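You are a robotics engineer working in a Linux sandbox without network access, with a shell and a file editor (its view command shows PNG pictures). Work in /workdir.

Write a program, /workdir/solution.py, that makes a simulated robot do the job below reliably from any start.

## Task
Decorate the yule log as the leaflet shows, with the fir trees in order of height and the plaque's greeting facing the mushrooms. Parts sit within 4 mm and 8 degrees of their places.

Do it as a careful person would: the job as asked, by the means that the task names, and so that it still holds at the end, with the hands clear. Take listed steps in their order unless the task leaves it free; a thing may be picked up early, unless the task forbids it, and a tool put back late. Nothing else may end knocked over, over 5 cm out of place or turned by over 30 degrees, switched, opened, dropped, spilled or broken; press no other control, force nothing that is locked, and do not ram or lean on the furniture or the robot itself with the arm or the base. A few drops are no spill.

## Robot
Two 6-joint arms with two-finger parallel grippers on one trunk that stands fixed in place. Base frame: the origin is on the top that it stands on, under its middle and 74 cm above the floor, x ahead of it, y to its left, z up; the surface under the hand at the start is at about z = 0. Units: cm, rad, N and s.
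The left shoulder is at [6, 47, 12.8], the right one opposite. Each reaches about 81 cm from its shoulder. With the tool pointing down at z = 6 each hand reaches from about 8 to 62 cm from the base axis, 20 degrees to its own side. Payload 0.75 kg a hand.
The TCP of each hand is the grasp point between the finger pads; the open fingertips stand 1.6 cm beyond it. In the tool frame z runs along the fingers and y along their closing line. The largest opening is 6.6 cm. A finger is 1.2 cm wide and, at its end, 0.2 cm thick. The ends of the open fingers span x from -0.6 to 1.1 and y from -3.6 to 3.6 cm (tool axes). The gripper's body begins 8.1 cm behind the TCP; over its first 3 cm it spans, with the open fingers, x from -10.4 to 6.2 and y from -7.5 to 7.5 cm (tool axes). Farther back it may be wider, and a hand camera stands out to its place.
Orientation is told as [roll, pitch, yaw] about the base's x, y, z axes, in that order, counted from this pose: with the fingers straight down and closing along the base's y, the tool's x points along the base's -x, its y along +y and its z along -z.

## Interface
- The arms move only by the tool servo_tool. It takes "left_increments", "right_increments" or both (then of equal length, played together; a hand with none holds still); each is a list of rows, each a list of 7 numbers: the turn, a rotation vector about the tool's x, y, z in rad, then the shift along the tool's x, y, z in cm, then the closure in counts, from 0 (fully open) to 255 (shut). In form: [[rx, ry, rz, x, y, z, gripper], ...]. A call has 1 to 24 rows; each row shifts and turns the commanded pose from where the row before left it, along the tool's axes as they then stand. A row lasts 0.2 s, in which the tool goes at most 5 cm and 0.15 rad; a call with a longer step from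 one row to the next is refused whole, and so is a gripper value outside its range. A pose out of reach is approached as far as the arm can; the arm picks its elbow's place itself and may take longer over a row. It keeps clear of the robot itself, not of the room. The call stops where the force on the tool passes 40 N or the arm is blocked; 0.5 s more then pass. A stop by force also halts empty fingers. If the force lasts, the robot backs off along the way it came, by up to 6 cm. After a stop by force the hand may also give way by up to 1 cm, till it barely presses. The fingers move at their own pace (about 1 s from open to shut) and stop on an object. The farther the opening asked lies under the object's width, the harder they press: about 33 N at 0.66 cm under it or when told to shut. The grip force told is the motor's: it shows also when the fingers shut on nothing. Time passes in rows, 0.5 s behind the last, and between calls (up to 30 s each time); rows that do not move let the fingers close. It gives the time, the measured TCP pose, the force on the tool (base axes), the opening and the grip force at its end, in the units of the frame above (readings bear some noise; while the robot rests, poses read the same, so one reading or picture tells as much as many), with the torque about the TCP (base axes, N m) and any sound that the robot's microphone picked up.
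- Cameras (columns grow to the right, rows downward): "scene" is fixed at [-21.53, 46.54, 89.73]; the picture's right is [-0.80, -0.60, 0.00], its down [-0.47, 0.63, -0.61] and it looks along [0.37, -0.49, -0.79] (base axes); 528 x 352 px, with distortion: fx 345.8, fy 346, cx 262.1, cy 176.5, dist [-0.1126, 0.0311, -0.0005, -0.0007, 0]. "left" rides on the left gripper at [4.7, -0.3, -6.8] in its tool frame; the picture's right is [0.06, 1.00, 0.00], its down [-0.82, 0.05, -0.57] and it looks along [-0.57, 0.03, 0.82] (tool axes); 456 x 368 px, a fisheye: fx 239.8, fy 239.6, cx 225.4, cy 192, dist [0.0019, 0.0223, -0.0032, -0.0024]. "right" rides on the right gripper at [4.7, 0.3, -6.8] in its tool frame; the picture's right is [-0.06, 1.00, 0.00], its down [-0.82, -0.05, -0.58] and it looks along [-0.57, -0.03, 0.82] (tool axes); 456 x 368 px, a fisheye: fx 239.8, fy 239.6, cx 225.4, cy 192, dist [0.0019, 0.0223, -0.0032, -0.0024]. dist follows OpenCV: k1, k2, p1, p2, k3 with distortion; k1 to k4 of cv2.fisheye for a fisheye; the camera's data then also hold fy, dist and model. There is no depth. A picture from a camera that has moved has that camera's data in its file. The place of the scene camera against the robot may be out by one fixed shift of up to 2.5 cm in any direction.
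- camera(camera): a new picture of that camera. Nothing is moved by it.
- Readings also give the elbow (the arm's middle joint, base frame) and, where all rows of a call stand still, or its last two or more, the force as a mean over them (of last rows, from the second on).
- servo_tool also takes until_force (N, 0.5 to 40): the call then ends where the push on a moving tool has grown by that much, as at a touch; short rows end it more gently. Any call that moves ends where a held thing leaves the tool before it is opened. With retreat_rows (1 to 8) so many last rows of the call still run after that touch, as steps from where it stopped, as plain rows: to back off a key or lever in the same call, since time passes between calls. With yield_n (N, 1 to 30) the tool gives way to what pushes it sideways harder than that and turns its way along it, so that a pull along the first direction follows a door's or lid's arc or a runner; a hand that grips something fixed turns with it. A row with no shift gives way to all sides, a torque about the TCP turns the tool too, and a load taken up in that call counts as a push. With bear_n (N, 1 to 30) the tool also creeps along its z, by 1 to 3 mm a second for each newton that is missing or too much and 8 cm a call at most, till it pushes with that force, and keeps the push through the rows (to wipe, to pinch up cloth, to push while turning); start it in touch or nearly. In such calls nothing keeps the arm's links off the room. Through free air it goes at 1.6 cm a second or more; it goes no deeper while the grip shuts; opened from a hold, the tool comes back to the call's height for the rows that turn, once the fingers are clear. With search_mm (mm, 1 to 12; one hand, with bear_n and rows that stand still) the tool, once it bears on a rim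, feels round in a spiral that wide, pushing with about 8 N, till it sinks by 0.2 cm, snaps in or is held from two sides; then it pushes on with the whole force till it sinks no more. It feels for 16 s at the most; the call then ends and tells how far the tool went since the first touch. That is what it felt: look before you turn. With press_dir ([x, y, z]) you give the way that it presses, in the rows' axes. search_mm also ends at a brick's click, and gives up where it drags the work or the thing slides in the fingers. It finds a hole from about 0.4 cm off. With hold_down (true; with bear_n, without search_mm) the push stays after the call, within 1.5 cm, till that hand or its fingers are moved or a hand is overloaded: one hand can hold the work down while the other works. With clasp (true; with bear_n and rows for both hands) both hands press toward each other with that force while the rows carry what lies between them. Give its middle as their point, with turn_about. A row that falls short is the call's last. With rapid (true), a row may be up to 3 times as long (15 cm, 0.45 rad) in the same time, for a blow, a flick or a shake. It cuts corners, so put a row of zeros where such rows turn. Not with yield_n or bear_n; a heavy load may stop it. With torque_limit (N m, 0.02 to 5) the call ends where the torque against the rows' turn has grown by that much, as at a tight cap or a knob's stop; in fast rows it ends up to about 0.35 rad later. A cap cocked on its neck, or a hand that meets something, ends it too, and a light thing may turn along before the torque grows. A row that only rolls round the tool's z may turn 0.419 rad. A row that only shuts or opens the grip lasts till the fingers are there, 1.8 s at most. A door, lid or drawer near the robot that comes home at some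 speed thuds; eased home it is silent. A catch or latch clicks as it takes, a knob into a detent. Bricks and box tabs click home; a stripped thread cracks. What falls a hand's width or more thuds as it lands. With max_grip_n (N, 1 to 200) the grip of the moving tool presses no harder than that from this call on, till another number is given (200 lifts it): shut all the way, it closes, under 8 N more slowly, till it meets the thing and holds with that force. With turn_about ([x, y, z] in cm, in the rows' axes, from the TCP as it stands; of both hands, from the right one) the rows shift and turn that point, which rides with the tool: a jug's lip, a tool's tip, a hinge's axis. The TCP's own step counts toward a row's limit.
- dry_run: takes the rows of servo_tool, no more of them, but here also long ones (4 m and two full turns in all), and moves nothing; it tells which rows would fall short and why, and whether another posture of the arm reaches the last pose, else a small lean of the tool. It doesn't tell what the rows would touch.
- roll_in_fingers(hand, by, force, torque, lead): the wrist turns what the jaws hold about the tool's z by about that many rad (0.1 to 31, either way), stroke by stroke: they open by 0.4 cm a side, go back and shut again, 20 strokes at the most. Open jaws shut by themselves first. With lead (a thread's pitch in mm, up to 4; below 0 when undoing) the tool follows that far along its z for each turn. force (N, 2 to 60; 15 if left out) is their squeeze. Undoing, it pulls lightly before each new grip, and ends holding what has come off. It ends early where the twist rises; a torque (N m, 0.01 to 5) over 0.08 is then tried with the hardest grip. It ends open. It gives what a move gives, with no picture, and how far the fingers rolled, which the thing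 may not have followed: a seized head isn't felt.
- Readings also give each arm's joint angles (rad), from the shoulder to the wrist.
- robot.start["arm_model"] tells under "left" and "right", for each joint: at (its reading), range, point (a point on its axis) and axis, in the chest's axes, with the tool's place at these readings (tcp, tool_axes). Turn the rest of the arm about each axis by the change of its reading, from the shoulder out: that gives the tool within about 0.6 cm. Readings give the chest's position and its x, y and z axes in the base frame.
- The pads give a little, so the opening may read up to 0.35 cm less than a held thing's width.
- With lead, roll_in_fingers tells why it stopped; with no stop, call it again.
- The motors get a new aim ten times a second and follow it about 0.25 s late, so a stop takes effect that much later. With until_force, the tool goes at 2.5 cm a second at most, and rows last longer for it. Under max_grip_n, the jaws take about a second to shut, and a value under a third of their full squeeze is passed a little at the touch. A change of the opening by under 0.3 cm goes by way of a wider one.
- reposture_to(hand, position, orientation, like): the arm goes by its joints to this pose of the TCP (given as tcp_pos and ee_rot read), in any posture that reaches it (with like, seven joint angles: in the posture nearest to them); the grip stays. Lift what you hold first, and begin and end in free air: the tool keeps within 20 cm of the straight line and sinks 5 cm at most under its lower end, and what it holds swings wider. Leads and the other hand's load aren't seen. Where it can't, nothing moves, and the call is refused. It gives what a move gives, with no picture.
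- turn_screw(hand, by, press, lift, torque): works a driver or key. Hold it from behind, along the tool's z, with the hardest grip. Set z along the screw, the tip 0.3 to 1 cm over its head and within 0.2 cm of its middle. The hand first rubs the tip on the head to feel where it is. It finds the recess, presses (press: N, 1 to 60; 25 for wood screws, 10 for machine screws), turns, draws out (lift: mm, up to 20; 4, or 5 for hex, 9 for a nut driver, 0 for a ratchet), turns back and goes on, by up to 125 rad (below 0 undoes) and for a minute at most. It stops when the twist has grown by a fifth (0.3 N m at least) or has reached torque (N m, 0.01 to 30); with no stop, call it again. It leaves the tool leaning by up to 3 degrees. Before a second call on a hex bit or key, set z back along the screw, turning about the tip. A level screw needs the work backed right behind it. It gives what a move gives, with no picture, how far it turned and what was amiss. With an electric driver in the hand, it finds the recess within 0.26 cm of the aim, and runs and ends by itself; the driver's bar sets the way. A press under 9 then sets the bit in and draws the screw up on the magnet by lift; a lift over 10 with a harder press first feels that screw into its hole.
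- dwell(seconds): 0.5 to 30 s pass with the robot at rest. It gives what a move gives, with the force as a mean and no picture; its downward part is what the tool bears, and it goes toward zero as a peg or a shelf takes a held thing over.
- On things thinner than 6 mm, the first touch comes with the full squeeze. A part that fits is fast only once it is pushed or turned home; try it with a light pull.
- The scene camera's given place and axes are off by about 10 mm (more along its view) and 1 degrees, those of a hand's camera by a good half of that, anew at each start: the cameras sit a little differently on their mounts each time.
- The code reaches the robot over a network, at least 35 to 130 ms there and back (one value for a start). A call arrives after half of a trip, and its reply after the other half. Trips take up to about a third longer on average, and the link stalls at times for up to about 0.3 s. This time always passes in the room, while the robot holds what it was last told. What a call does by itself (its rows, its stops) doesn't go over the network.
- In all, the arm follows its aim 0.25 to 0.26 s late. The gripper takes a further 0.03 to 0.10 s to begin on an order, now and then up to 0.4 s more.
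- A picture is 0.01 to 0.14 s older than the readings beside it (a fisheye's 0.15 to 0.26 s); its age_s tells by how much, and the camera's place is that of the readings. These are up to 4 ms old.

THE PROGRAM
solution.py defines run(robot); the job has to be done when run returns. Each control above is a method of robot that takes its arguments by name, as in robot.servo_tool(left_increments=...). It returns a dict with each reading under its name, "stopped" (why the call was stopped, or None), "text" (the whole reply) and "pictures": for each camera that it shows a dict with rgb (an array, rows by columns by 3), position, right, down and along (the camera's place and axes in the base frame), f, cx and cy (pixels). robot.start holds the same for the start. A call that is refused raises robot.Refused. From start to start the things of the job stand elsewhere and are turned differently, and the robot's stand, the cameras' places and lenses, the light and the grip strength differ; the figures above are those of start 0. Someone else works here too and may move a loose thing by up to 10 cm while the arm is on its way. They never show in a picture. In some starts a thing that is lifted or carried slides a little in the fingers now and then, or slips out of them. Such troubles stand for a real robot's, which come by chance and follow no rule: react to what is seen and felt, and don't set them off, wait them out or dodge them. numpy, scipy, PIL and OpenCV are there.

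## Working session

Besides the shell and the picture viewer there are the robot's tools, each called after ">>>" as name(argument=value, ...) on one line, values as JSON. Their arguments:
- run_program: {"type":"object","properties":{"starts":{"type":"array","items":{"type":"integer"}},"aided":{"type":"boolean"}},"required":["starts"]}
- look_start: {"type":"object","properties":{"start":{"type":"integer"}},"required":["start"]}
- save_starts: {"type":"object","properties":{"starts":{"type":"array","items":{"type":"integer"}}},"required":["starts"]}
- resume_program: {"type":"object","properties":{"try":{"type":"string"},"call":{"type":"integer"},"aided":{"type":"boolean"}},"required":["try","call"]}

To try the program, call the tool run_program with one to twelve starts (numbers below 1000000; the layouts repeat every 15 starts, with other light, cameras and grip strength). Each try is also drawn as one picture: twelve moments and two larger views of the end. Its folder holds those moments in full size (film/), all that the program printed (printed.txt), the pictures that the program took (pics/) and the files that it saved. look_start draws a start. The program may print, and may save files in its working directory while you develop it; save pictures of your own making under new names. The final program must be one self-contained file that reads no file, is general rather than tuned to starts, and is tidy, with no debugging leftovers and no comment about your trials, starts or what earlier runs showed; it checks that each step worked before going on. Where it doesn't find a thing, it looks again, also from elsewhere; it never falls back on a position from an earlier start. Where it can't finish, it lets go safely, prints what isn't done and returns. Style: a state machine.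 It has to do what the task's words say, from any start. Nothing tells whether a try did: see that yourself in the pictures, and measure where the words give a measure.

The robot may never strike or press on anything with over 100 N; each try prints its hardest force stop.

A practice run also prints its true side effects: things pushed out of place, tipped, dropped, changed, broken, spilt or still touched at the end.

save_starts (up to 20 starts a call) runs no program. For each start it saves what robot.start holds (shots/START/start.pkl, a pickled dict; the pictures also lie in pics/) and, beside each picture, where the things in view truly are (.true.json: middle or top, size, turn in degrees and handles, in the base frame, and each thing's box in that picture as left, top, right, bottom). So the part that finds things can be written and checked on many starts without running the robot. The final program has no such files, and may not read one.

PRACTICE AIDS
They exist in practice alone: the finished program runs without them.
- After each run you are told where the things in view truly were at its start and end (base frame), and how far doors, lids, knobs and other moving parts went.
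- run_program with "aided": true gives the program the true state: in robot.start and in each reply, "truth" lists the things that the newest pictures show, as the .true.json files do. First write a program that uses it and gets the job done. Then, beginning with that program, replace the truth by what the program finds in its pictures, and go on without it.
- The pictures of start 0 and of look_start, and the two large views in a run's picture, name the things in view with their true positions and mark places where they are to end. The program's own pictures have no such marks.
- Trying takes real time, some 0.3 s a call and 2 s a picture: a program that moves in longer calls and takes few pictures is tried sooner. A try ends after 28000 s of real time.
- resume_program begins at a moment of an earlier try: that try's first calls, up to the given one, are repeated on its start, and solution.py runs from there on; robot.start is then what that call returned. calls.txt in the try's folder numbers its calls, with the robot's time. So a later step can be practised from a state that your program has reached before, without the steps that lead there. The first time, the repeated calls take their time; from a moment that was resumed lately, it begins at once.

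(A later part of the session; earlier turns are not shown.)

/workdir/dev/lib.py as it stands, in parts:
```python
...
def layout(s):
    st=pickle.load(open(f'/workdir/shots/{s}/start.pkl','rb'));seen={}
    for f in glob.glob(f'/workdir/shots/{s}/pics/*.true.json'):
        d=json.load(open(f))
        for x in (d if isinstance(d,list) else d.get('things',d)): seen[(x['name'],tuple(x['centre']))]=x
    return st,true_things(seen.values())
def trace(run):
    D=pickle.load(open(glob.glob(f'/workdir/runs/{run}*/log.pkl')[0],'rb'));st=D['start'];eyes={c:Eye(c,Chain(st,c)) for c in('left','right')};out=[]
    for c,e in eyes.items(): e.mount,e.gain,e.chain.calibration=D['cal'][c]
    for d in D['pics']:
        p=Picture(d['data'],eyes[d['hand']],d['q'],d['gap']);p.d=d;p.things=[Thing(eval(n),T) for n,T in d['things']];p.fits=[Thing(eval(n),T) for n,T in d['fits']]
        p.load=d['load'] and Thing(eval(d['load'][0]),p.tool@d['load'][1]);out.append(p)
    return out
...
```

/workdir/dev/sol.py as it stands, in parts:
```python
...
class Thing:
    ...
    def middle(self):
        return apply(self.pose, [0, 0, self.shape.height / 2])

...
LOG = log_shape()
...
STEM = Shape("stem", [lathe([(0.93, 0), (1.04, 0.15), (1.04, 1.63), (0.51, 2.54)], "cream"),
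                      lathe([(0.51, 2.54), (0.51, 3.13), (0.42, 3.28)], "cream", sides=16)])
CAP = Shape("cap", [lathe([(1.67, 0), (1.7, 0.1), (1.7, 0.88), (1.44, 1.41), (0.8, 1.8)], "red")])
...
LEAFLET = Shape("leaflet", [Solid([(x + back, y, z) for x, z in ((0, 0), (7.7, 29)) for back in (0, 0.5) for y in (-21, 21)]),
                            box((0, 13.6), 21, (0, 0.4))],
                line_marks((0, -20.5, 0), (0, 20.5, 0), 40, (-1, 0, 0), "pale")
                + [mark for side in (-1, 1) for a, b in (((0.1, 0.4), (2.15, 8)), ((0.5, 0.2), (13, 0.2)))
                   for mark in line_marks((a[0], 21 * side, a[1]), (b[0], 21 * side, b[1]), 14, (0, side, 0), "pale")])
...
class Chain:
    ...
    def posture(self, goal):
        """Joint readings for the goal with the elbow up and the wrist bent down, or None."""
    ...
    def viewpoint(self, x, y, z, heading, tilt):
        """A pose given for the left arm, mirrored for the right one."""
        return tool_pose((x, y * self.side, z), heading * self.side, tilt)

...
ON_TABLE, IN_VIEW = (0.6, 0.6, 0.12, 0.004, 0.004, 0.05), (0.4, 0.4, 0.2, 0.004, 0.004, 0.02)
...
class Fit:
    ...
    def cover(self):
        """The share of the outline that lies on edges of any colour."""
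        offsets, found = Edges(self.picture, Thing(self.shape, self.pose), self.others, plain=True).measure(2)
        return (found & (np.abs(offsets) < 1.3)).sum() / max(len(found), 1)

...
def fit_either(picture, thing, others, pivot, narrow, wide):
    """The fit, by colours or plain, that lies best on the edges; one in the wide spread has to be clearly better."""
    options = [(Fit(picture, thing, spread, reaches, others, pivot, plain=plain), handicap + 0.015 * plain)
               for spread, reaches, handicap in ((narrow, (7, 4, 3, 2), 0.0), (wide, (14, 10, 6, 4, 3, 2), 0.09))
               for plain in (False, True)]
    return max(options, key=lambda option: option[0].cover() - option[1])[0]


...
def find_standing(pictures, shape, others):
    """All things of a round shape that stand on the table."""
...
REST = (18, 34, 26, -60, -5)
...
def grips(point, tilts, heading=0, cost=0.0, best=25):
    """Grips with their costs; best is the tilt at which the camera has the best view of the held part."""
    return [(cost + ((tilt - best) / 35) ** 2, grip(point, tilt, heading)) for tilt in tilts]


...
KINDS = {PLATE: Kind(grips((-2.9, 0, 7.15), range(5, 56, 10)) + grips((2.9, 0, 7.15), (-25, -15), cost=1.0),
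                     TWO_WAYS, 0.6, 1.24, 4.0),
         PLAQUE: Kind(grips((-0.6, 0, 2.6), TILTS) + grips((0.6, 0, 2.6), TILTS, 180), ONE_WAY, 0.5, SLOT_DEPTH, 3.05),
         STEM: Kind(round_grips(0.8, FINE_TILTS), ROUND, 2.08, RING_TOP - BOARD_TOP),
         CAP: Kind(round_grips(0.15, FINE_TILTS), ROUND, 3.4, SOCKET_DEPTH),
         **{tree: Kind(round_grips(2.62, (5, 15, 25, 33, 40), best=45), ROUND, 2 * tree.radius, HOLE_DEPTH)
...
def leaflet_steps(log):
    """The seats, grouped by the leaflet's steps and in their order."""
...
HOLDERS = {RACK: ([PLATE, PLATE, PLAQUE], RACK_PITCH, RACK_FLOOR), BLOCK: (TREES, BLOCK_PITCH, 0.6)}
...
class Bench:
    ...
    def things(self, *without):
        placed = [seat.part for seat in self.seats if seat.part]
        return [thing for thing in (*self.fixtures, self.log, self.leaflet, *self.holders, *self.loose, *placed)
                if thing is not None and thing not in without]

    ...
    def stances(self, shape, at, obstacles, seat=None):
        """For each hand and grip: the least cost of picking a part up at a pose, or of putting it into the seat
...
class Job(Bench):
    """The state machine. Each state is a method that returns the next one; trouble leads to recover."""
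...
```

```bash
cd /workdir; cat src/20_arm.py; cat dev/drop.py dev/trace.py dev/d2.py dev/exp11.py
```

```text
# ---------------------------------------------------------------- the arms

JOINTS, BENDS = [0, 1, 3, 4, 5, 6], [1, 2, 4]
FULL_GAP = 6.6
ROW_SHIFT, ROW_TURN, ROWS_PER_CALL = 4.0, 0.13, 24
JOINT_STEP = 0.6e-3


class Chain:
    """Kinematics of one arm, with its calibration: six joint offsets and three sags."""

    def __init__(self, start, name):
        model = start["arm_model"][name]
        chest = np.array(start["chest position"])
        self.home = np.array(model["at"])[JOINTS]
        self.limits = np.array(model["range"])[JOINTS]
        self.points = np.array(model["point"])[JOINTS] + chest
        self.axes = unit(np.array(model["axis"])[JOINTS])
        self.tool = pose(chest + model["tcp"], Rotation.from_matrix(np.transpose(model["tool_axes"])).as_rotvec())
        self.side, self.calibration = np.sign(self.points[0, 1]), np.zeros(9)
        self.screws = np.zeros((6, 4, 4))
        self.screws[:, :3, :3] = np.cross(np.eye(3), self.axes[:, None])
        self.screws[:, :3, 3] = np.cross(self.points, self.axes)

    def frames(self, q):
        """The tool's pose, and each joint's axis and point, at the joint angles q."""
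        turns = (q - self.home)[:, None, None]
        links = np.eye(4) + np.sin(turns) * self.screws + (1 - np.cos(turns)) * self.screws @ self.screws
        links = np.array(list(itertools.accumulate(links, np.dot)))
        axes, points = ((links[:, :3, :3] @ vectors[..., None])[..., 0] for vectors in (self.axes, self.points))
        return links[5] @ self.tool, axes, points + links[:, :3, 3]

    def read_pose(self, q):
        return self.frames(q)[0]

    def burdens(self, q):
        """The moments, in kg m, of the arm's weight about the shoulder, the elbow and the wrist."""
        T, axes, points = self.frames(q)
        masses = ((0.8, points[2]), (0.6, points[4]), (1.0, T[:3, 3] - 12 * T[:3, 2]))
        levers = np.array([sum(mass * (at - points[joint]) for mass, at in masses[k:]) for k, joint in enumerate(BENDS)])
        return (axes[BENDS, 0] * levers[:, 1] - axes[BENDS, 1] * levers[:, 0]) / 100

    def errors(self, q, calibration=None):
        """How far the joints truly stand from their readings q."""
        calibration = self.calibration if calibration is None else calibration
        out = calibration[:6].copy()
        out[BENDS] -= calibration[6:] * self.burdens(q)
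        return out

    def true_pose(self, q, calibration=None):
        return self.read_pose(q + self.errors(q, calibration))

    def solve(self, goal, q):
        """Joint angles near q that read as the goal, or None."""
        q = np.array(q, float)
        weight = np.array([1, 1, 1, 20, 20, 20.0])
        for _ in range(40):
            T, axes, points = self.frames(q)
            miss = weight * np.r_[goal[:3, 3] - T[:3, 3], cv2.Rodrigues(goal[:3, :3] @ T[:3, :3].T)[0].ravel()]
            if np.abs(miss).max() < 1e-3:
                return q
            J = np.hstack([np.cross(axes, T[:3, 3] - points), axes]).T * weight[:, None]
            step = np.linalg.solve(J.T @ J + 0.05 * np.eye(6), J.T @ miss)
            q += step * min(1.0, 0.4 / np.abs(step).max())
        return None

    def solve_true(self, goal, q):
        """Joint readings near q at which the tool truly is at the goal, or None."""
        true = self.solve(goal, q)
        return None if true is None else true - self.errors(true - self.calibration[:6])

    def posture(self, goal):
        """Joint readings for the goal with the elbow up and the wrist bent down, or None."""
        wrist = goal[:3, 3] - 20 * goal[:3, 2] - self.points[1]
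        if np.linalg.norm(wrist) > 61:
            return None
        home = self.points[4] - self.points[1]
        waist = self.home[0] + self.axes[0, 2] * wrap(np.arctan2(wrist[1], wrist[0]) - np.arctan2(home[1], home[0]))
        q = np.array([waist, 0.0, 1.7, 0.0, 1.3, 0.0])
        T, axes, _ = self.frames(q)
        q[5] = np.arctan2(np.cross(T[:3, 1], goal[:3, 1]) @ axes[5], T[:3, 1] @ goal[:3, 1])
        q = self.solve_true(goal, q)
        if q is None:
            return None
        q[5] = wrap(q[5])
        return q if self.allows(q) and q[4] > 0.3 else None

    def viewpoint(self, x, y, z, heading, tilt):
        """A pose given for the left arm, mirrored for the right one."""
        return tool_pose((x, y * self.side, z), heading * self.side, tilt)

    def allows(self, q, margin=0.06):
        return bool(np.all(q > self.limits[:, 0] + margin) and np.all(q < self.limits[:, 1] - margin) and q[2] > 0.38)


class Friction:
    """By how much each joint's aim must lead it: a bias, and a lag in the way that it moves. A Kalman filter."""

    LAG = np.array([1.8, 16.5, 6.0, 2.3, 4.0, 2.0]) * 1e-3
    SPREAD = np.array([(4, 6, 4, 4, 4, 4), (0.5, 3, 1.5, 0.7, 1, 0.7)]).T * 1e-3
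    DRIFT = np.array([(1.5, 1.5, 1.5, 4, 3, 3), (0, 0.3, 0, 0, 0, 0)]).T * 1e-3
    NOISE = 2.5e-3

    def __init__(self, chain):
        self.chain = chain
        self.state = np.c_[np.zeros(6), self.LAG]
        self.doubt = np.square(self.SPREAD)[:, None] * np.eye(2)

    def aim(self, q, way):
        """The aim that brings the joints to q, each moving in its way (1 or -1), or lets them rest there (0)."""
        aim = q + self.state[:, 0] + way * self.state[:, 1]
        aim[1] += (0.026 - 0.009 * way[1]) * (self.chain.burdens(q)[0] + 0.7)
        return aim

    def learn(self, way, shortfall, travel):
        self.doubt += travel * np.square(self.DRIFT)[:, None] * np.eye(2)
        surprise = np.clip(shortfall, -self.LAG - 8e-3, self.LAG + 8e-3)
        for joint in np.flatnonzero(way):
            shows = np.array([1, way[joint]])
            gain = self.doubt[joint] @ shows / (shows @ self.doubt[joint] @ shows + self.NOISE ** 2)
            self.state[joint] += gain * surprise[joint]
            self.doubt[joint] -= np.outer(gain, shows @ self.doubt[joint])


class Arm:
    """Moves one arm to true poses, making up for the friction and softness of its joints."""

    def __init__(self, robot, name):
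        self.robot, self.name = robot, name
        self.chain = Chain(robot.start, name)
        self.friction = Friction(self.chain)
        self.q = self.chain.home.copy()
        self.take(robot.start)
        self.aim = self.q.copy()
        self.closure = 0

    def take(self, reply):
        read = pose(reply[self.name + "_tcp_pos"], Rotation.from_euler("xyz", reply[self.name + "_ee_rot"]).as_rotvec())
        angles = np.array(reply[self.name + "_joint angles"])[JOINTS]
        q = self.chain.solve(read @ TOOL_DOWN, angles)
        self.q = angles if q is None else q
        self.gap = reply[self.name + "_finger_gap"]

    @property
    def pose(self):
        return self.chain.true_pose(self.q)

    def line(self, goal, end=None, start=None, step=ROW_SHIFT):
        """Joint readings along a straight line to the goal; end is its posture where that is far off."""
        q = self.q if start is None else start
        end = self.chain.solve_true(goal, q) if end is None else end
        if end is None or not self.chain.allows(end, 0.02):
            return None
        first, origin = q, self.chain.true_pose(q)[:3, 3]
        count = int(np.ceil(max(np.linalg.norm(goal[:3, 3] - origin) / step, np.abs(end - q).max() / 0.2, 1)))
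        path = []
        for share in np.arange(1, count) / count:
            T = self.chain.true_pose(first + share * (end - first))
            T[:3, 3] = origin + share * (goal[:3, 3] - origin)
            q = self.chain.solve_true(T, first + share * (end - first))
            if q is None or not self.chain.allows(q, 0.02):
                return None
            path.append(q)
        return path + [end]

    def rows(self, aims):
        """Rows of servo_tool that lead from the present aim through the given ones."""
        rows, last = [], self.aim
        for aim in aims:
            for pieces in range(1, 40):
                poses = [self.chain.read_pose(last + (aim - last) * k / pieces) for k in range(pieces + 1)]
                steps = np.array([to_twist(inverse(a) @ b) for a, b in zip(poses, poses[1:])])
                if (np.linalg.norm(steps[:, :3], axis=1).max() < 4.9
                        and np.linalg.norm(steps[:, 3:], axis=1).max() < ROW_TURN):
                    break
            rows += [[*map(float, s[3:]), *map(float, s[:3]), self.closure] for s in steps]
            last = aim
        return rows

    def send(self, aims, **options):
        rows = self.rows(aims)
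        for k in range(0, len(rows), ROWS_PER_CALL):
            reply = self.robot.servo_tool(**{self.name + "_increments": rows[k:k + ROWS_PER_CALL]}, **options)
            self.take(reply)
            if reply["stopped"] or "out of reach" in reply["text"]:
                self.aim, self.friction = self.q.copy(), Friction(self.chain)
                raise Trouble(f"the {self.name} arm was stopped: {reply['stopped'] or 'out of reach'}")
        self.aim = aims[-1]

    def follow(self, path, free=True):
        """Goes through the joint readings of a path. In free air the joints' friction is learnt from it.

        The aims first take up the friction, and let go of it at the end, so that the arm does not creep on.
        """
        ways, way, last, start = [], np.zeros(6), self.q, self.q
        for q in path:
            moves = np.abs(q - last) > JOINT_STEP
            way, last = np.where(moves, np.sign(q - last), way), np.where(moves, q, last)
            ways.append(way)
        aims = [self.friction.aim(q, way) for q, way in zip(path, ways)]
        self.send([self.friction.aim(start, 0.7 * ways[0]), *aims, *3 * aims[-1:], self.friction.aim(path[-1], 0 * way)])
        if not free:
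            return
        if np.linalg.norm(self.chain.read_pose(path[-1])[:3, 3] - self.chain.read_pose(self.q)[:3, 3]) > 2.2:
            raise Trouble(f"the {self.name} arm fell short")
        self.friction.learn(way, path[-1] - self.q, np.abs(self.q - start).max())

    def go(self, goal, step=ROW_SHIFT, free=True):
        path = self.line(goal, step=step)
        if path is None:
            raise Trouble(f"the {self.name} arm cannot reach its goal")
        self.follow(path, free)

    def draw_off(self, by):
        """Shifts the tool by that much, or by as much of it as the arm reaches."""
        for share in (1.0, 0.6, 0.3):
            if path := self.line(shifted(self.pose, share * by), step=0.8):
                return self.follow(path)

    def settle(self, goal, within=0.12, tries=4):
        """Goes to the goal and corrects until the readings are that near to it."""
        for _ in range(tries):
            miss = to_twist(inverse(goal) @ self.pose)
            if np.linalg.norm(miss[:3]) < within and np.linalg.norm(miss[3:]) < 0.012 + within / 20:
                return
            self.go(goal, step=2.0)

    def set_gap(self, gap, **options):
        self.closure = int(round(255 * np.clip(1 - gap / FULL_GAP, 0, 1)))
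        self.send([self.aim], **options)

# dev only: lets parts slip out during their first travel, and records how they come to rest
DROP = dict(rng=None, armed=False, flat=None)
_rows = Arm.rows
def _rows2(self, aims):
    rows = _rows(self, aims)
    if DROP['armed'] and getattr(self, 'load', None) and len(rows) > 9:
        k = int(DROP['rng'].integers(1, min(13, len(rows) - 4))); DROP['armed'] = False
        self.closure = int(255 * (1 - (KINDS[self.load.shape].width + 0.15) / FULL_GAP))
        rows = rows[:k + 6]
        for r in rows[k:]: r[6] = self.closure
        DROP['k'] = k
    return rows
Arm.rows = _rows2
def _skip_seat(job, seat): seat.part = Thing(seat.shape, flat_pose(0, 0, 0, -50))
def _drop(self):
    hand = self.moves[0].hand; kind = KINDS[self.seat.shape]; DROP['armed'] = True
    goal = hand.putting(self.moves[0].target, 0 if len(self.moves) > 1 else kind.depth + HOVER)
    other = self.other(hand)
    path = Planner(hand.chain, self.things() + body_of(other.chain, other.q, other.gap), hand.gap, hand.load).route(hand.q, hand.chain.posture(goal), 2.5)
    with contextlib.suppress(Trouble): hand.send([hand.friction.aim(q, np.sign(q - p)) for p, q in zip([hand.q] + path, path + 5 * path[-1:])])
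    hand.aim = hand.q.copy(); DROP['armed'] = False
    self.last_seen = hand.carried().middle; hand.load = None
    r = hand.robot.servo_tool(**{hand.name + '_increments': [[0, 0, 0, 0, 0, 0, hand.closure]] * 2}, until_force=40); hand.take(r)
    DROP['reset'](hand)
    hand.set_gap(min(kind.width + 1.5, FULL_GAP)); hand.draw_off(LOOK_HEIGHT * UP); self.rest(hand)
    DEV['state'] = 'fallen'; n = len(DEV['pics'])
    self.look_at(np.r_[self.last_seen[:2], 2.0], (0, 120, 240), 10, 16)
    seen = {tuple(x['centre']): x for d in DEV['pics'][n:] for x in d['truth']}
    seen.update({tuple(x['centre']): x for x in hand.robot.camera(camera='scene')['truth']})
    _say('FALL', self.seat.name, 'row', DROP['k'], 'at', self.last_seen, 'pics', n, len(DEV['pics']), [(x['name'].split()[-3:][0], x['centre'], x['yaw'], x['tilt']) for x in seen.values() if self.seat.shape.kind in x['name']])
    DEV.setdefault('falls', []).append(n)
    _skip_seat(self, self.seat); self.troubles = 0
    if self.seat.shape is PLATE or self.seat.shape is PLAQUE:
        for s in self.seats:
            if s.shape in (PLATE, PLAQUE): _skip_seat(self, s)
    return self.choose
def _reset(hand):
    # the commanded pose may lie ahead of the arm after the cut path; take it as the aim
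    hand.aim = DROP['aim'] if DROP.get('aim') is not None else hand.q.copy()
DROP['reset'] = _reset
_send = Arm.send
def _send2(self, aims, **k):
    if DROP['armed'] and getattr(self, 'load', None):
        rows = self.rows(aims); T = self.chain.read_pose(self.aim); DROP['aim'] = None
        r = self.robot.servo_tool(**{self.name + '_increments': rows[:24]}); self.take(r)
        if not r['stopped']:
            for w in rows[:24]: T = T @ pose(w[3:6], w[:3])
            DROP['aim'] = self.chain.solve(T, self.q)
        return
    return _send(self, aims, **k)
Arm.send = _send2
def carry(self): return _drop(self)
def show(self): return _drop(self)
def hand_over(self): return _drop(self)
Job.carry, Job.show, Job.hand_over = carry, show, hand_over
def search(self):
    _skip_seat(self, self.seat); self.troubles = 0
    return self.choose
Job.search = search
def inspect(self): return self.finish
Job.inspect = inspect
def survey(self, old=Job.survey):
    out = old(self)
    DROP['rng'] = np.random.default_rng(int(abs(self.hands[0].robot.start['left_tcp_pos'][0]) * 1000))
    if DROP['rng'].random() < 0.3:
        for s in self.seats[:2]: _skip_seat(self, s)
    return out
Job.survey = survey


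# ---- dev tracing
import pickle, traceback, time
DEV = dict(pics=[], log=[], job=None, moves=[], time=0, state='', truth={})
def _say(*a):
    s = ' '.join(str(x) for x in a); DEV['log'].append(s)
np.set_printoptions(precision=2, suppress=True, linewidth=200)
class _Spy:
    def __init__(self, robot): self.r = robot; self.last = None
    def __getattr__(self, k): return getattr(self.r, k)
    def camera(self, **k): self.last = self.r.camera(**k); return self.last
    def servo_tool(self, **k):
        r = self.r.servo_tool(**k); DEV['time'] = r['time']
        odd = [l for l in r['text'].split('\n') if any(w in l.lower() for w in ('sound', 'heard', 'thud', 'click', 'short', 'left the'))]
        if r['stopped'] or odd: _say('  !!', [l[:330] for l in odd[:1]] or r['stopped'])
        return r
_look0 = Hand.look
def _look(self):
    p = _look0(self); r = self.robot.last; d = r["pictures"][self.name]; j = DEV['job']
    p.number = len(DEV['pics'])
    DEV['pics'].append(dict(data=d, hand=self.name, q=self.q.copy(), aim=self.aim.copy(), gap=self.gap, truth=r.get('truth'), state=DEV['state'], seat=j.seat.name if j.seat else None,
                            things=[(_shape_name(t.shape), t.pose.copy()) for t in j.things()], load=self.load and (_shape_name(self.load.shape), self.load.pose.copy()),
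                            other=(j.other(self).q.copy(), j.other(self).gap), fits=[]))
    msg = f'  pic {p.number} {self.name} tcp {self.pose[:3,3]} gap {self.gap}'
    if r.get('truth') and j.part is not None:
        c = self.carried().middle if self.load else j.part.middle
        t = min(r['truth'], key=lambda x: np.linalg.norm(np.array(x['centre']) - c))
        lg = [x for x in r['truth'] if x['name'] == 'yule log']
        if lg: DEV['truth']['log'] = flat_pose(*lg[0]['centre'][:2], np.radians(lg[0]['yaw'] + 90))
        msg += f" believed {c} truth {t['name'].split()[-1]} {t['centre']} yaw {t['yaw']} tilt {t['tilt']}"
        if DEV['state'] not in ('fetch', 'views', 'hand_over', 'survey') and 'log' in DEV['truth']: msg += f" onlog {apply(inverse(DEV['truth']['log']), t['centre'])}"
    if DEV['state'] != 'survey': _say(msg)
    return p
Hand.look = _look
def _shape_name(s):
    for k, v in globals().items():
        if v is s: return k
    return f'TREES[{TREES.index(s)}]'
_fit = Fit.__init__
def _fit2(self, picture, thing, *a, **k):
    _fit(self, picture, thing, *a, **k)
    if hasattr(picture, 'number') and DEV['state'] not in ('survey',) and thing.shape.kind != 'finger edges':
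        DEV['pics'][picture.number]['fits'].append((_shape_name(thing.shape), self.pose.copy()))
        _say(f'    fit {thing.shape.kind} {self.matched}/{self.expected} mm {10*self.twist[:3]} deg {np.degrees(self.twist[3:])}')
Fit.__init__ = _fit2
_follow = Arm.follow
def _follow2(self, path, *a, **k):
    before = self.pose; q0 = self.q.copy(); st = self.friction.state.copy()
    try: _follow(self, path, *a, **k)
    finally:
        g = self.chain.true_pose(path[-1]); n = self.pose
        DEV['moves'].append((self.name, q0, np.array(path), self.q.copy(), st, k.get('free', a[0] if a else True), bool(self.load), DEV['state']))
        if DEV['state'] != 'survey': _say(f'  move {self.name} {len(path)} by {g[:3,3]-before[:3,3]} miss mm {10*(n[:3,3]-g[:3,3])} deg {np.degrees(np.linalg.norm(to_twist(inverse(g)@n)[3:])):.1f}')
Arm.follow = _follow2
_aim = Job.aim_at_seat
def _aim2(self, hand):
    _aim(self, hand); c = hand.carried(); T = self.seat.local @ inverse(self.moves[0].target) @ c.pose
    _say(f"    => onlog {apply(T, [0, 0, c.shape.height / 2])} lean {np.degrees(lean_of(T)):.1f}")
Job.aim_at_seat = _aim2
_lett = lettering
def lettering(*a):
    r = _lett(*a); _say('    lettering', a[2], r); return r
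def run(robot):
    job = DEV['job'] = Job(_Spy(robot)); state = job.survey; t0 = time.process_time()
    try:
        while state:
            DEV['state'] = state.__name__; _say('==', state.__name__, job.seat.name if job.seat else '', f'cpu {time.process_time()-t0:.0f} t', DEV['time'])
            try: state = state()
            except (Trouble, robot.Refused) as e:
                _say('## TROUBLE', state.__name__, job.seat.name if job.seat else '', e); print(state.__name__, job.seat.name if job.seat else '', str(e)[-45:])
                state = None if state == job.finish else job.recover
    except Exception:
        _say(traceback.format_exc()); print(traceback.format_exc()[-200:])
    open('trace.txt', 'w').write('\n'.join(DEV['log']) + '\n')
    pickle.dump(dict(start=robot.start, pics=DEV['pics'], moves=DEV['moves'], cal={h.name: (h.eye.mount, h.eye.gain, h.chain.calibration) for h in job.hands}), open('log.pkl', 'wb'))
# offline test of find_fallen on the 'fallen' pictures; earlier fallen parts are taken as found before
from lib import *
ims=[]
for run in sys.argv[1:]:
    P=trace(run);known=[]
    for n,p in enumerate(P):
        if p.d['state']=='fallen' and P[n-1].d['state']!='fallen':
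            pics=[q for q in P[n:n+3] if q.d['state']=='fallen'];name=p.d['seat']
            shape=next(s.shape for st in leaflet_steps(Thing(LOG)) for s in st if s.name==name)
            others=p.things+known;t0=time.time();f=find_fallen(pics,shape,others);dt=time.time()-t0
            std=find_standing(pics,shape,[o for o in others if o.shape is not shape]) if shape in(STEM,CAP) else []
            tr=list({tuple(x['centre']):x for q in pics for x in q.d['truth'] if shape.kind in x['name'] and 'block' not in x['name']}.values())
            near=lambda t:min(tr,key=lambda x:np.linalg.norm(np.array(x['centre'])-t.middle))
            msg=f'{run[-2:]}/{n} {name} {dt:.0f}s '
            if f:
                t=near(f);known.append(f);msg+=f"mid {f.middle} lean {np.degrees(lean_of(f.pose)):.0f} normal {np.degrees(np.arccos(abs(f.pose[2,1]))):.0f} truth {t['centre']} {t['tilt']}"
                q=min(pics,key=lambda q:np.linalg.norm(q.project(f.middle)-(228,110)));ims.append(overlay(q,[f],(f.middle,55,55),2,others=others,text=f'{run[-2:]}/{n}'))
            else: msg+='NONE '+str([(x['centre'],x['tilt']) for x in tr if x['tilt']>3])
            print(msg,'| standing tilts',[near(s)['tilt'] for s in std],flush=True)
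sheet(ims,7)

import pickle
def resumed(robot,run):
    D=pickle.load(open(f'/workdir/runs/{run}/log.pkl','rb'));now=robot.start
    class Fake:
        start=D['start']
        def __getattr__(s,k): return getattr(robot,k)
    H=[Hand(Fake(),n) for n in('left','right')]
    for h in H:
        h.take(now);h.aim=h.q.copy();h.eye.mount,h.eye.gain,h.chain.calibration=D['cal'][h.name]
    return D,H
def run(robot):
    np.set_printoptions(precision=2,suppress=True)
    D,(h,_)=resumed(robot,'023_start7');h.closure=255
    path=[m for m in D['moves'] if m[7]=='show'][0][2]
    def tell(tag):
        r=robot.camera(camera='left');t=min((x for x in r['truth'] if 'plate' in x['name']),key=lambda x:np.linalg.norm(np.array(x['centre'])-h.pose[:3,3]+(0,0,3)))
        print(tag,h.pose[:3,3],h.gap,apply(inverse(h.pose),t['centre']),t['centre'],t['yaw'],t['tilt'])
    tell('start')
    for k in range(12):
        try: h.send([h.friction.aim(path[k],np.sign(path[k]-h.q))])
        except Trouble as e: print(e);tell(k);break
        tell(k)
```

View /workdir/view/a.png

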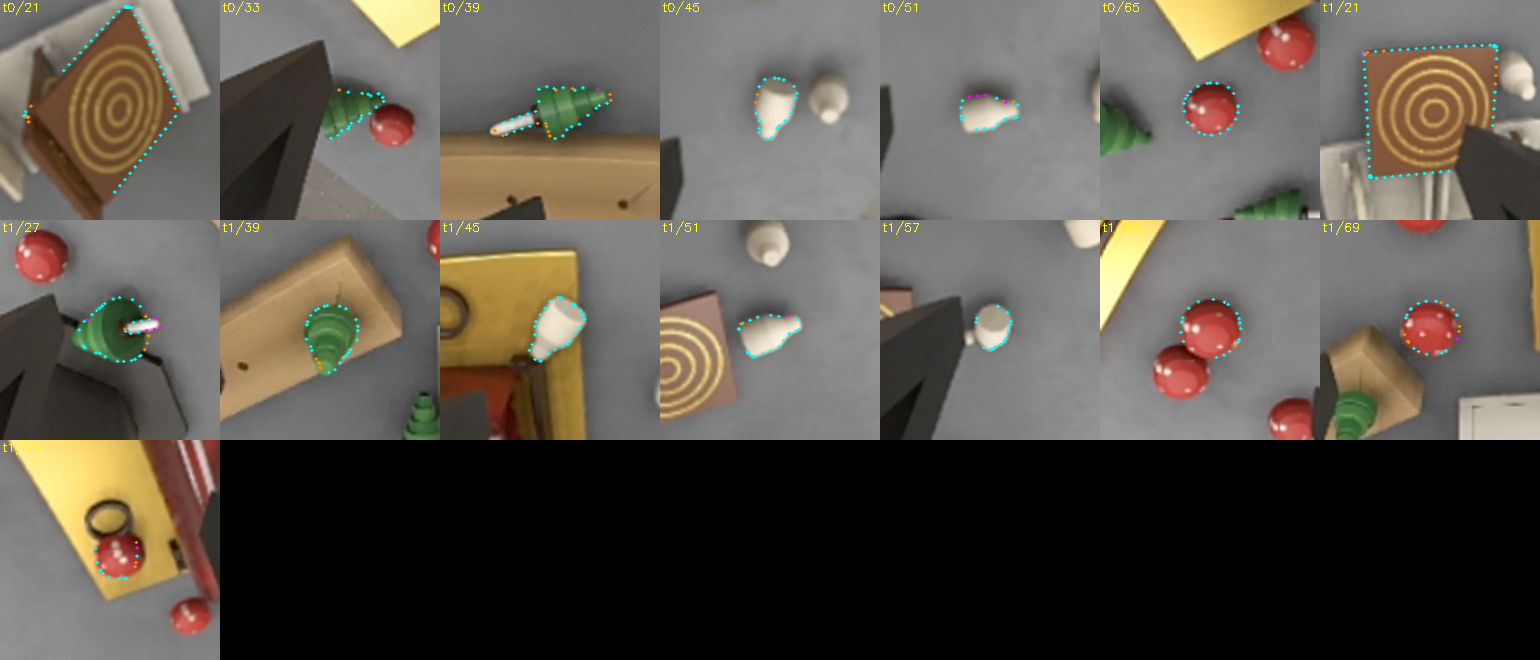

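```bash
cd /workdir; cat dev/p2.py; grep -n "^def \|^class " dev/lib.py; sed -n '/^def layout/,/^def /p;/^def trace/,/^def /p;/^def overlay/,/^def /p' dev/lib.py; cat dev/ed.py; grep FALL runs/026_*/trace.txt | cut -c1-140
```

```text
from lib import *
def hd(T):return round(np.degrees(np.arctan2(T[0,1],-T[1,1]))+180)%360
def tl(T):
    h=np.radians(hd(T));return round(np.degrees(np.arctan2(T[:2,2]@[np.cos(h),np.sin(h)],-T[2,2])))
class R:pass
for s in map(int,sys.argv[1:]):
    st,T=layout(s);r=R();r.start=st;j=Job(r);t0=time.time()
    j.log.pose=[t for t in T if t.shape is LOG][0].pose;j.leaflet=[t for t in T if t.shape is LEAFLET][0];j.holders=[t for t in T if t.shape in HOLDERS];j.loose=[t for t in T if t.shape in KINDS]
    for h in j.hands:h.q=h.chain.posture(h.chain.viewpoint(*REST));h.follow=(lambda h:lambda p:setattr(h,'q',p[-1]) or L.append(len(p)))(h)
    print('== start',s,len(T));out=[]
    for step in j.steps:
        while any(not x.part for x in step):
            seats=[x for x in step if not x.part];parts=[p for p in j.loose if p.shape is seats[0].shape];L=[]
            if not parts: break
            seat,part,moves=j.plan(parts,seats)
            if moves is None: print('  NO PLAN',seat.name,part.pose[:2,3]);seat.part=part;part.pose=j.log.pose@seat.local;j.loose.remove(part);continue
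            k=KINDS[part.shape];msg=''
            try:
                for n,m in enumerate(moves):
                    h=m.hand;h.gap=k.open_gap
                    if n==0:
                        j.rest(j.other(h));j.travel(h,shifted(m.source@m.grip,LOOK_HEIGHT*UP));j.loose.remove(part);h.q=h.chain.posture(shifted(m.source@m.grip,(k.depth+1.2)*UP))
                    else:
                        j.travel(h,m.source@m.grip@pose((0,0,-LOOK_HEIGHT)));h.q=h.chain.posture(m.source@m.grip);g=j.other(h);g.load=None;g.q=g.chain.posture(g.pose@pose((0,0,-LOOK_HEIGHT)))
                    h.load=Thing(part.shape,inverse(m.grip));h.gap=k.width
                    if n: j.rest(g)
                    j.travel(h,shifted(m.target,seat.aside+(k.depth+HOVER)*UP if m is moves[-1] else 0)@m.grip)
            except Trouble as e: msg=str(e)
            if part in j.loose:j.loose.remove(part)
            h.load=None;h.gap=k.loose_gap;h.q=h.chain.posture(shifted(m.target@m.grip,LOOK_HEIGHT*UP));seat.part=part;part.pose=m.target
            if seat not in j.seats: j.loose.append(part);msg+=' PARKED'
            if h.q is None: msg+=' cannot rise';h.q=h.chain.posture(shifted(m.target@m.grip,2*UP))
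            if len(sys.argv)<4 or msg or len(moves)>1 or moves[0].cost>3:print(' ',seat.name,' | '.join(f'{m.hand.name} c{m.cost:.1f} t{tl(m.source@m.grip)} h{hd(m.source@m.grip)}->{hd(m.target@m.grip)}' for m in moves),moves[0].target[:2,3] if len(moves)>1 else '',L,msg)
    print(round(time.time()-t0,1))
6:def overlay(p,things,box=None,s=1,others=(),reach=3,hidden=True,text='',gamma=.75):
18:def survey(s,run='007'):
26:def allpts(shape,eye,sp):
30:def bundle(build,G,keys,views,reaches=(3,3,2,2,2),prior=.5):
50:def calibrated(s):
56:def true_things(tr):
65:def oldrun(run,s):
73:def wire(im,p,t,box=(0,0),s=1,col=(0,255,0)):
80:def layout(s):
86:def trace(run):
93:def sheet(ims,cols,name='a'):
97:def boxwire(im,p,T,solid,box,s,col=(0,255,0)):
103:def plot(series,size=230,step=5,title=''):
113:def topview(things,extra=(),s=8,axes=(1,0),size=(110,56)):
121:def held():
def overlay(p,things,box=None,s=1,others=(),reach=3,hidden=True,text='',gamma=.75):
    if box is None: box=(0,0,456,368)
    if len(box)==3:
        c=p.project(np.array(box[0]));box=(int(np.clip(c[0]-box[1],0,456-2*box[1])),int(np.clip(c[1]-box[2],0,368-2*box[2])),box[1],box[2]);box=(box[0],box[1],box[0]+2*box[2],box[1]+2*box[3])
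    im=np.clip(255*(np.clip(p.raw*p.eye.gain/255,0,1))**gamma,0,255).astype(np.uint8)
    im=cv2.resize(np.ascontiguousarray(im[box[1]:box[3],box[0]:box[2],::-1]),None,fx=s,fy=s,interpolation=cv2.INTER_CUBIC)
    for t in things:
        e=Edges(p,t,[o for o in list(things)+list(others) if o is not t],hidden=hidden);d,f=e.measure(reach)
        for u,dd,ff in zip(e.pixels,d,f):
            cv2.circle(im,tuple(np.round(((u-box[:2]+.5)*s-.5)*16).astype(int).tolist()),int(16*(.6 if s<2 else 1.1)),(255,255,0) if ff and abs(dd)<1.3 else (0,140,255) if ff else (255,0,255),-1,cv2.LINE_AA,4)
    cv2.putText(im,text,(2,11),0,.4,(0,255,255))
    return im
def survey(s,run='007'):
def layout(s):
    st=pickle.load(open(f'/workdir/shots/{s}/start.pkl','rb'));seen={}
    for f in glob.glob(f'/workdir/shots/{s}/pics/*.true.json'):
        d=json.load(open(f))
        for x in (d if isinstance(d,list) else d.get('things',d)): seen[(x['name'],tuple(x['centre']))]=x
    return st,true_things(seen.values())
def trace(run):
def trace(run):
    D=pickle.load(open(glob.glob(f'/workdir/runs/{run}*/log.pkl')[0],'rb'));st=D['start'];eyes={c:Eye(c,Chain(st,c)) for c in('left','right')};out=[]
    for c,e in eyes.items(): e.mount,e.gain,e.chain.calibration=D['cal'][c]
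    for d in D['pics']:
        p=Picture(d['data'],eyes[d['hand']],d['q'],d['gap']);p.d=d;p.things=[Thing(eval(n),T) for n,T in d['things']];p.fits=[Thing(eval(n),T) for n,T in d['fits']]
        p.load=d['load'] and Thing(eval(d['load'][0]),p.tool@d['load'][1]);out.append(p)
    return out
def sheet(ims,cols,name='a'):
def sub(f,a,b):
    f='/workdir/'+f;s=open(f).read();assert s.count(a)==1,(f,a,s.count(a));open(f,'w').write(s.replace(a,b))
def cut(f,a,b,new):
    "replace from a up to (not including) b"
    f='/workdir/'+f;s=open(f).read();assert s.count(a)==1,(f,a,s.count(a));i=s.index(a);j=len(s) if b is None else s.index(b,i+1);open(f,'w').write(s[:i]+new+s[j:])
runs/026_start0/trace.txt:FALL right end plate row 1 at [13.61 29.01 10.36] pics 21 24 [('chocolate', [21.3, 33.2, 4.4], -55.0, 47), ('choco
runs/026_start0/trace.txt:FALL tall fir tree row 4 at [ 21.21 -29.21  12.1 ] pics 27 30 [('tall', [7.6, -33.2, 1.8], 82.0, 109), ('medium', 
runs/026_start0/trace.txt:FALL medium fir tree row 10 at [ 17.79 -12.9   17.53] pics 33 36 [('tall', [7.6, -33.2, 1.8], 82.0, 109), ('medium
runs/026_start0/trace.txt:FALL small fir tree row 1 at [ 19.01 -23.92  15.92] pics 39 42 [('tall', [7.6, -33.2, 1.8], 82.0, 109), ('medium',
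runs/026_start0/trace.txt:FALL middle stem row 3 at [ 5.08 12.92  8.79] pics 45 48 [('mushroom', [4.7, 19.1, 1.0], 15.0, 91), ('mushroom', [
runs/026_start0/trace.txt:FALL left stem row 9 at [12.83 14.83 14.83] pics 51 54 [('mushroom', [4.7, 19.1, 1.0], 15.0, 91), ('mushroom', [10
runs/026_start0/trace.txt:FALL right stem row 1 at [ 8.78  4.82 11.73] pics 57 60 [('mushroom', [4.8, 19.4, 1.0], 17.0, 91), ('mushroom', [1
runs/026_start0/trace.txt:FALL middle cap row 2 at [  8.95 -10.99   7.7 ] pics 65 68 [('mushroom', [7.6, -21.9, 0.9], 116.0, 0), ('mushroom'
runs/026_start1/trace.txt:FALL right end plate row 12 at [13.45 18.84 16.99] pics 21 24 [('chocolate', [27.2, 35.0, 4.6], -76.0, 0), ('choco
runs/026_start1/trace.txt:FALL tall fir tree row 5 at [ 22.98 -27.3   12.92] pics 27 30 [('tall', [14.2, -38.1, 1.8], 110.0, 109), ('medium'
runs/026_start1/trace.txt:FALL medium fir tree row 2 at [ 21.02 -27.04  15.25] pics 33 36 [('tall', [14.2, -38.1, 1.8], 110.0, 109), ('mediu
runs/026_start1/trace.txt:FALL small fir tree row 2 at [ 18.93 -25.75  15.65] pics 39 42 [('tall', [14.2, -38.1, 1.8], 110.0, 109), ('medium
runs/026_start1/trace.txt:FALL middle stem row 8 at [ 8.46 17.32 13.19] pics 45 48 [('mushroom', [18.8, 32.4, 1.7], 120.0, 0), ('mushroom', 
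runs/026_start1/trace.txt:FALL right stem row 6 at [18.36 18.84  8.91] pics 51 54 [('mushroom', [15.6, 24.5, 1.0], 123.0, 91), ('mushroom', 
runs/026_start1/trace.txt:FALL left stem row 2 at [10.92 10.84  5.62] pics 57 60 [('mushroom', [15.6, 24.5, 1.0], 123.0, 91), ('mushroom', [
runs/026_start1/trace.txt:FALL middle cap row 6 at [ 15.83 -18.96   9.37] pics 63 66 [('mushroom', [14.1, -23.6, 0.9], 99.0, 0), ('mushroom'
runs/026_start1/trace.txt:FALL right cap row 12 at [ 14.14 -19.07  16.87] pics 69 72 [('mushroom', [14.1, -23.6, 0.9], 99.0, 0), ('mushroom'
runs/026_start1/trace.txt:FALL left cap row 4 at [10.66  1.7   9.1 ] pics 75 78 [('mushroom', [14.1, -23.6, 0.9], 99.0, 0), ('mushroom', [11
```

```bash
cd /workdir/dev; cat > r1.py <<'E'
# feasibility of steep grips at the seats
from lib import *
class R:pass
def bench(s):
    st,T=layout(s);r=R();r.start=st;j=Job(r)
    j.log.pose=[t for t in T if t.shape is LOG][0].pose;j.leaflet=[t for t in T if t.shape is LEAFLET][0];j.holders=[t for t in T if t.shape in HOLDERS];j.loose=[t for t in T if t.shape in KINDS]
    for h in j.hands:h.q=h.chain.posture(h.chain.viewpoint(*REST))
    return j
def fill(j,n):
    for seat in j.seats[:n]:
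        if not seat.part:
            p=next(p for p in j.loose if p.shape is seat.shape);j.loose.remove(p);p.pose=seat.pose;seat.part=p
def hd(T):return round(np.degrees(np.arctan2(T[1,2],T[0,2])))
if __name__=='__main__':
  for s in map(int,sys.argv[1:]):
    j=bench(s)
    for n,tilts,z in ((2,(55,62,70,78,-45,-52,-60,-68),3.2),(3,(55,62,70,78,-45,-52,-60,-68),3.2),(4,(55,62,70,78,-45,-52,-60,-68),3.2),(6,(45,50,55,-35,-40,-45),1.2),(7,(45,50,55,-35,-40,-45),1.2),(8,(45,50,55,-35,-40,-45),1.2)):
        fill(j,n);seat=j.seats[n];k=KINDS[seat.shape];old=k.grips;k.grips=grips((0,0,z),tilts)
        P=j.stances(seat.shape,seat.pose,j.things(),seat)
        for h in j.hands:print(s,seat.name[:9],h.name[0],' '.join(f'{t}:{c:.1f}@{hd(T@g[1])}' for t,g,(c,T) in zip(tilts,k.grips,P[h]) if c<np.inf))
        k.grips=old
E
python r1.py 0 1 4
```

```text
0 tall fir  l 55:0.4@50 62:0.7@40 70:5.9@40 -45:0.0@60 -52:0.4@50
0 tall fir  r 55:0.6@50 62:0.7@50 70:2.7@50 -45:0.5@50 -52:0.8@50 -60:1.1@50
0 medium fi l 55:0.8@40 62:1.4@30 -45:0.7@40 -52:0.7@40 -60:2.5@-90
0 medium fi r 55:0.9@40 62:0.9@40 70:2.4@40 -45:0.8@60 -52:0.9@40 -60:0.8@40
0 small fir l 55:1.1@20 62:2.4@20 -45:1.2@20 -52:1.7@20 -60:2.4@20
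0 small fir r 55:1.1@20 62:1.0@30 70:1.5@30 78:3.6@20 -45:1.0@50 -52:1.1@30 -60:1.1@30 -68:3.7@20
0 left stem l 
0 left stem r 
0 middle st l 
0 middle st r 
0 right ste l 
0 right ste r 
1 tall fir  l 55:0.4@50 62:0.7@40 70:5.9@40 -45:0.0@60 -52:0.4@50
1 tall fir  r 55:0.6@50 62:0.7@50 70:2.7@50 -45:0.5@50 -52:0.8@50 -60:1.1@50
1 medium fi l 55:0.8@40 62:1.4@30 -45:0.7@40 -52:0.7@40 -60:3.7@-90
1 medium fi r 55:0.9@40 62:0.9@40 70:2.4@40 -45:0.8@60 -52:0.9@40 -60:0.8@40
1 small fir l 55:1.1@20 62:2.4@20 -45:1.2@20 -52:1.7@20 -60:2.4@20
1 small fir r 55:1.1@20 62:1.0@30 70:1.5@30 78:3.6@20 -45:1.0@50 -52:1.1@30 -60:1.1@30 -68:3.7@20
1 left stem l 
1 left stem r 
1 middle st l 
1 middle st r 
1 right ste l 
1 right ste r 
4 tall fir  l 55:0.4@50 62:0.7@40 70:5.9@40 -45:0.0@60 -52:0.4@50
4 tall fir  r 55:0.5@120 62:0.7@50 70:2.7@50 -45:0.5@50 -52:0.8@50 -60:1.1@50
4 medium fi l 55:0.8@40 62:1.4@30 -45:0.7@40 -52:0.7@40
4 medium fi r 55:0.7@120 62:0.9@40 70:2.4@40 -45:0.8@60 -52:0.9@40 -60:0.8@40
4 small fir l 55:1.1@20 62:2.4@20 -45:1.2@20 -52:1.7@20 -60:2.4@20
4 small fir r 55:1.1@20 62:1.0@30 70:1.5@30 78:3.6@20 -45:1.0@50 -52:1.1@30 -60:1.1@30 -68:3.7@20
4 left stem l 
4 left stem r 
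4 middle st l 
4 middle st r 
4 right ste l 
4 right ste r 
```

```bash
cd /workdir/dev; cat > d3.py <<'E'
# covers of standing candidates in the 'fallen' pictures
from lib import *
for run in sys.argv[1:]:
    P=trace(run)
    for n,p in enumerate(P):
        if p.d['state']=='fallen' and P[n-1].d['state']!='fallen':
            pics=[q for q in P[n:n+3] if q.d['state']=='fallen'];name=p.d['seat']
            shape=next(s.shape for st in leaflet_steps(Thing(LOG)) for s in st if s.name==name)
            if shape not in (STEM,CAP): continue
            others=[o for o in p.things if o.shape is not shape];std=find_standing(pics,shape,others)
            tr=list({tuple(x['centre']):x for q in pics for x in q.d['truth'] if shape.kind in x['name']}.values())
            for s in std:
                t=min(tr,key=lambda x:np.linalg.norm(np.array(x['centre'])-s.middle));rest=others+[o for o in std if o is not s]
                fs=[fit_either(q,s,rest,s.pose,IN_VIEW,IN_VIEW) for q in pics]
                print(run[-1],n,shape.kind,t['tilt'],s.middle.round(1),t['centre'],[(f.expected,round(float(f.cover()),2),round(f.share,2),round(float(np.linalg.norm(f.twist[:3])),1)) for f in fs])
E
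python d3.py 026_start0 026_start1
```

```text
0 45 stem 0 [ 2.2 16.6  1.6] [2.6, 16.5, 1.7] [(19, 0.74, 0.58, 0.1), (16, 0.94, 0.94, 0.0), (18, 0.78, 0.78, 0.0)]
0 45 stem 91 [ 4.4 18.6  1.6] [4.7, 19.1, 1.0] [(18, 0.63, 0.33, 0.3), (16, 0.94, 0.94, 0.0), (17, 0.82, 0.65, 0.2)]
0 51 stem 0 [ 2.2 16.6  1.6] [2.6, 16.5, 1.7] [(0, 0.0, 0.0, 0.0), (18, 0.94, 0.94, 0.0), (18, 0.83, 0.78, 0.1)]
0 57 stem 91 [ 4.4 19.   1.6] [4.8, 19.4, 1.0] [(18, 0.72, 0.44, 0.2), (17, 0.88, 0.88, 0.0), (0, 0.0, 0.0, 0.0)]
0 57 stem 0 [ 2.4 16.   1.6] [3.0, 15.8, 1.7] [(18, 0.72, 0.72, 0.2), (18, 0.89, 0.83, 0.0), (17, 0.65, 0.65, 0.2)]
0 65 cap 0 [  7.1 -22.1   0.9] [7.6, -21.9, 0.9] [(24, 0.96, 0.96, 0.0), (10, 1.0, 1.0, 0.2), (21, 1.0, 1.0, 0.2)]
0 65 cap 0 [ 13.1 -20.2   0.9] [13.7, -20.0, 0.9] [(19, 1.0, 1.0, 0.0), (0, 0.0, 0.0, 0.0), (16, 1.0, 0.94, 0.2)]
0 65 cap 0 [  2.1 -34.5   0.9] [2.9, -34.5, 0.9] [(14, 0.93, 0.93, 0.2), (0, 0.0, 0.0, 0.0), (15, 0.93, 0.93, 0.0)]
1 45 stem 0 [15.8 19.7  1.6] [16.9, 19.1, 1.7] [(18, 1.0, 1.0, 0.0), (18, 0.89, 0.89, 0.1), (19, 0.89, 0.89, 0.2)]
1 51 stem 0 [15.9 19.5  1.6] [16.9, 19.1, 1.7] [(18, 0.89, 0.78, 0.0), (18, 0.78, 0.78, 0.1), (19, 0.74, 0.74, 0.1)]
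1 57 stem 111 [12.1 22.8  1.6] [13.3, 22.7, 1.0] [(20, 0.45, 0.3, 0.2), (20, 0.89, 0.6, 0.0), (0, 0.0, 0.0, 0.0)]
1 63 cap 0 [ 10.8 -32.1   0.9] [11.2, -32.2, 0.9] [(23, 1.0, 1.0, 0.0), (12, 1.0, 1.0, 0.3), (15, 1.0, 1.0, 0.3)]
1 63 cap 0 [ 13.6 -23.1   0.9] [14.1, -23.6, 0.9] [(25, 0.96, 0.84, 0.3), (26, 0.92, 0.73, 0.2), (23, 1.0, 0.91, 0.0)]
1 69 cap 0 [ 21.8 -24.    0.9] [22.4, -24.6, 0.9] [(22, 1.0, 0.95, 0.3), (13, 1.0, 1.0, 0.3), (24, 1.0, 0.96, 0.0)]
1 69 cap 0 [ 13.8 -23.1   0.9] [14.1, -23.6, 0.9] [(25, 1.0, 0.8, 0.3), (26, 1.0, 0.88, 0.0), (24, 1.0, 0.83, 0.3)]
1 75 cap 0 [ 13.8 -23.    0.9] [14.1, -23.6, 0.9] [(18, 1.0, 1.0, 0.1), (0, 0.0, 0.0, 0.0), (15, 1.0, 1.0, 0.2)]
1 75 cap 0 [ 22.  -23.9   0.9] [22.4, -24.6, 0.9] [(12, 1.0, 1.0, 0.0), (0, 0.0, 0.0, 0.0), (0, 0.0, 0.0, 0.0)]
```

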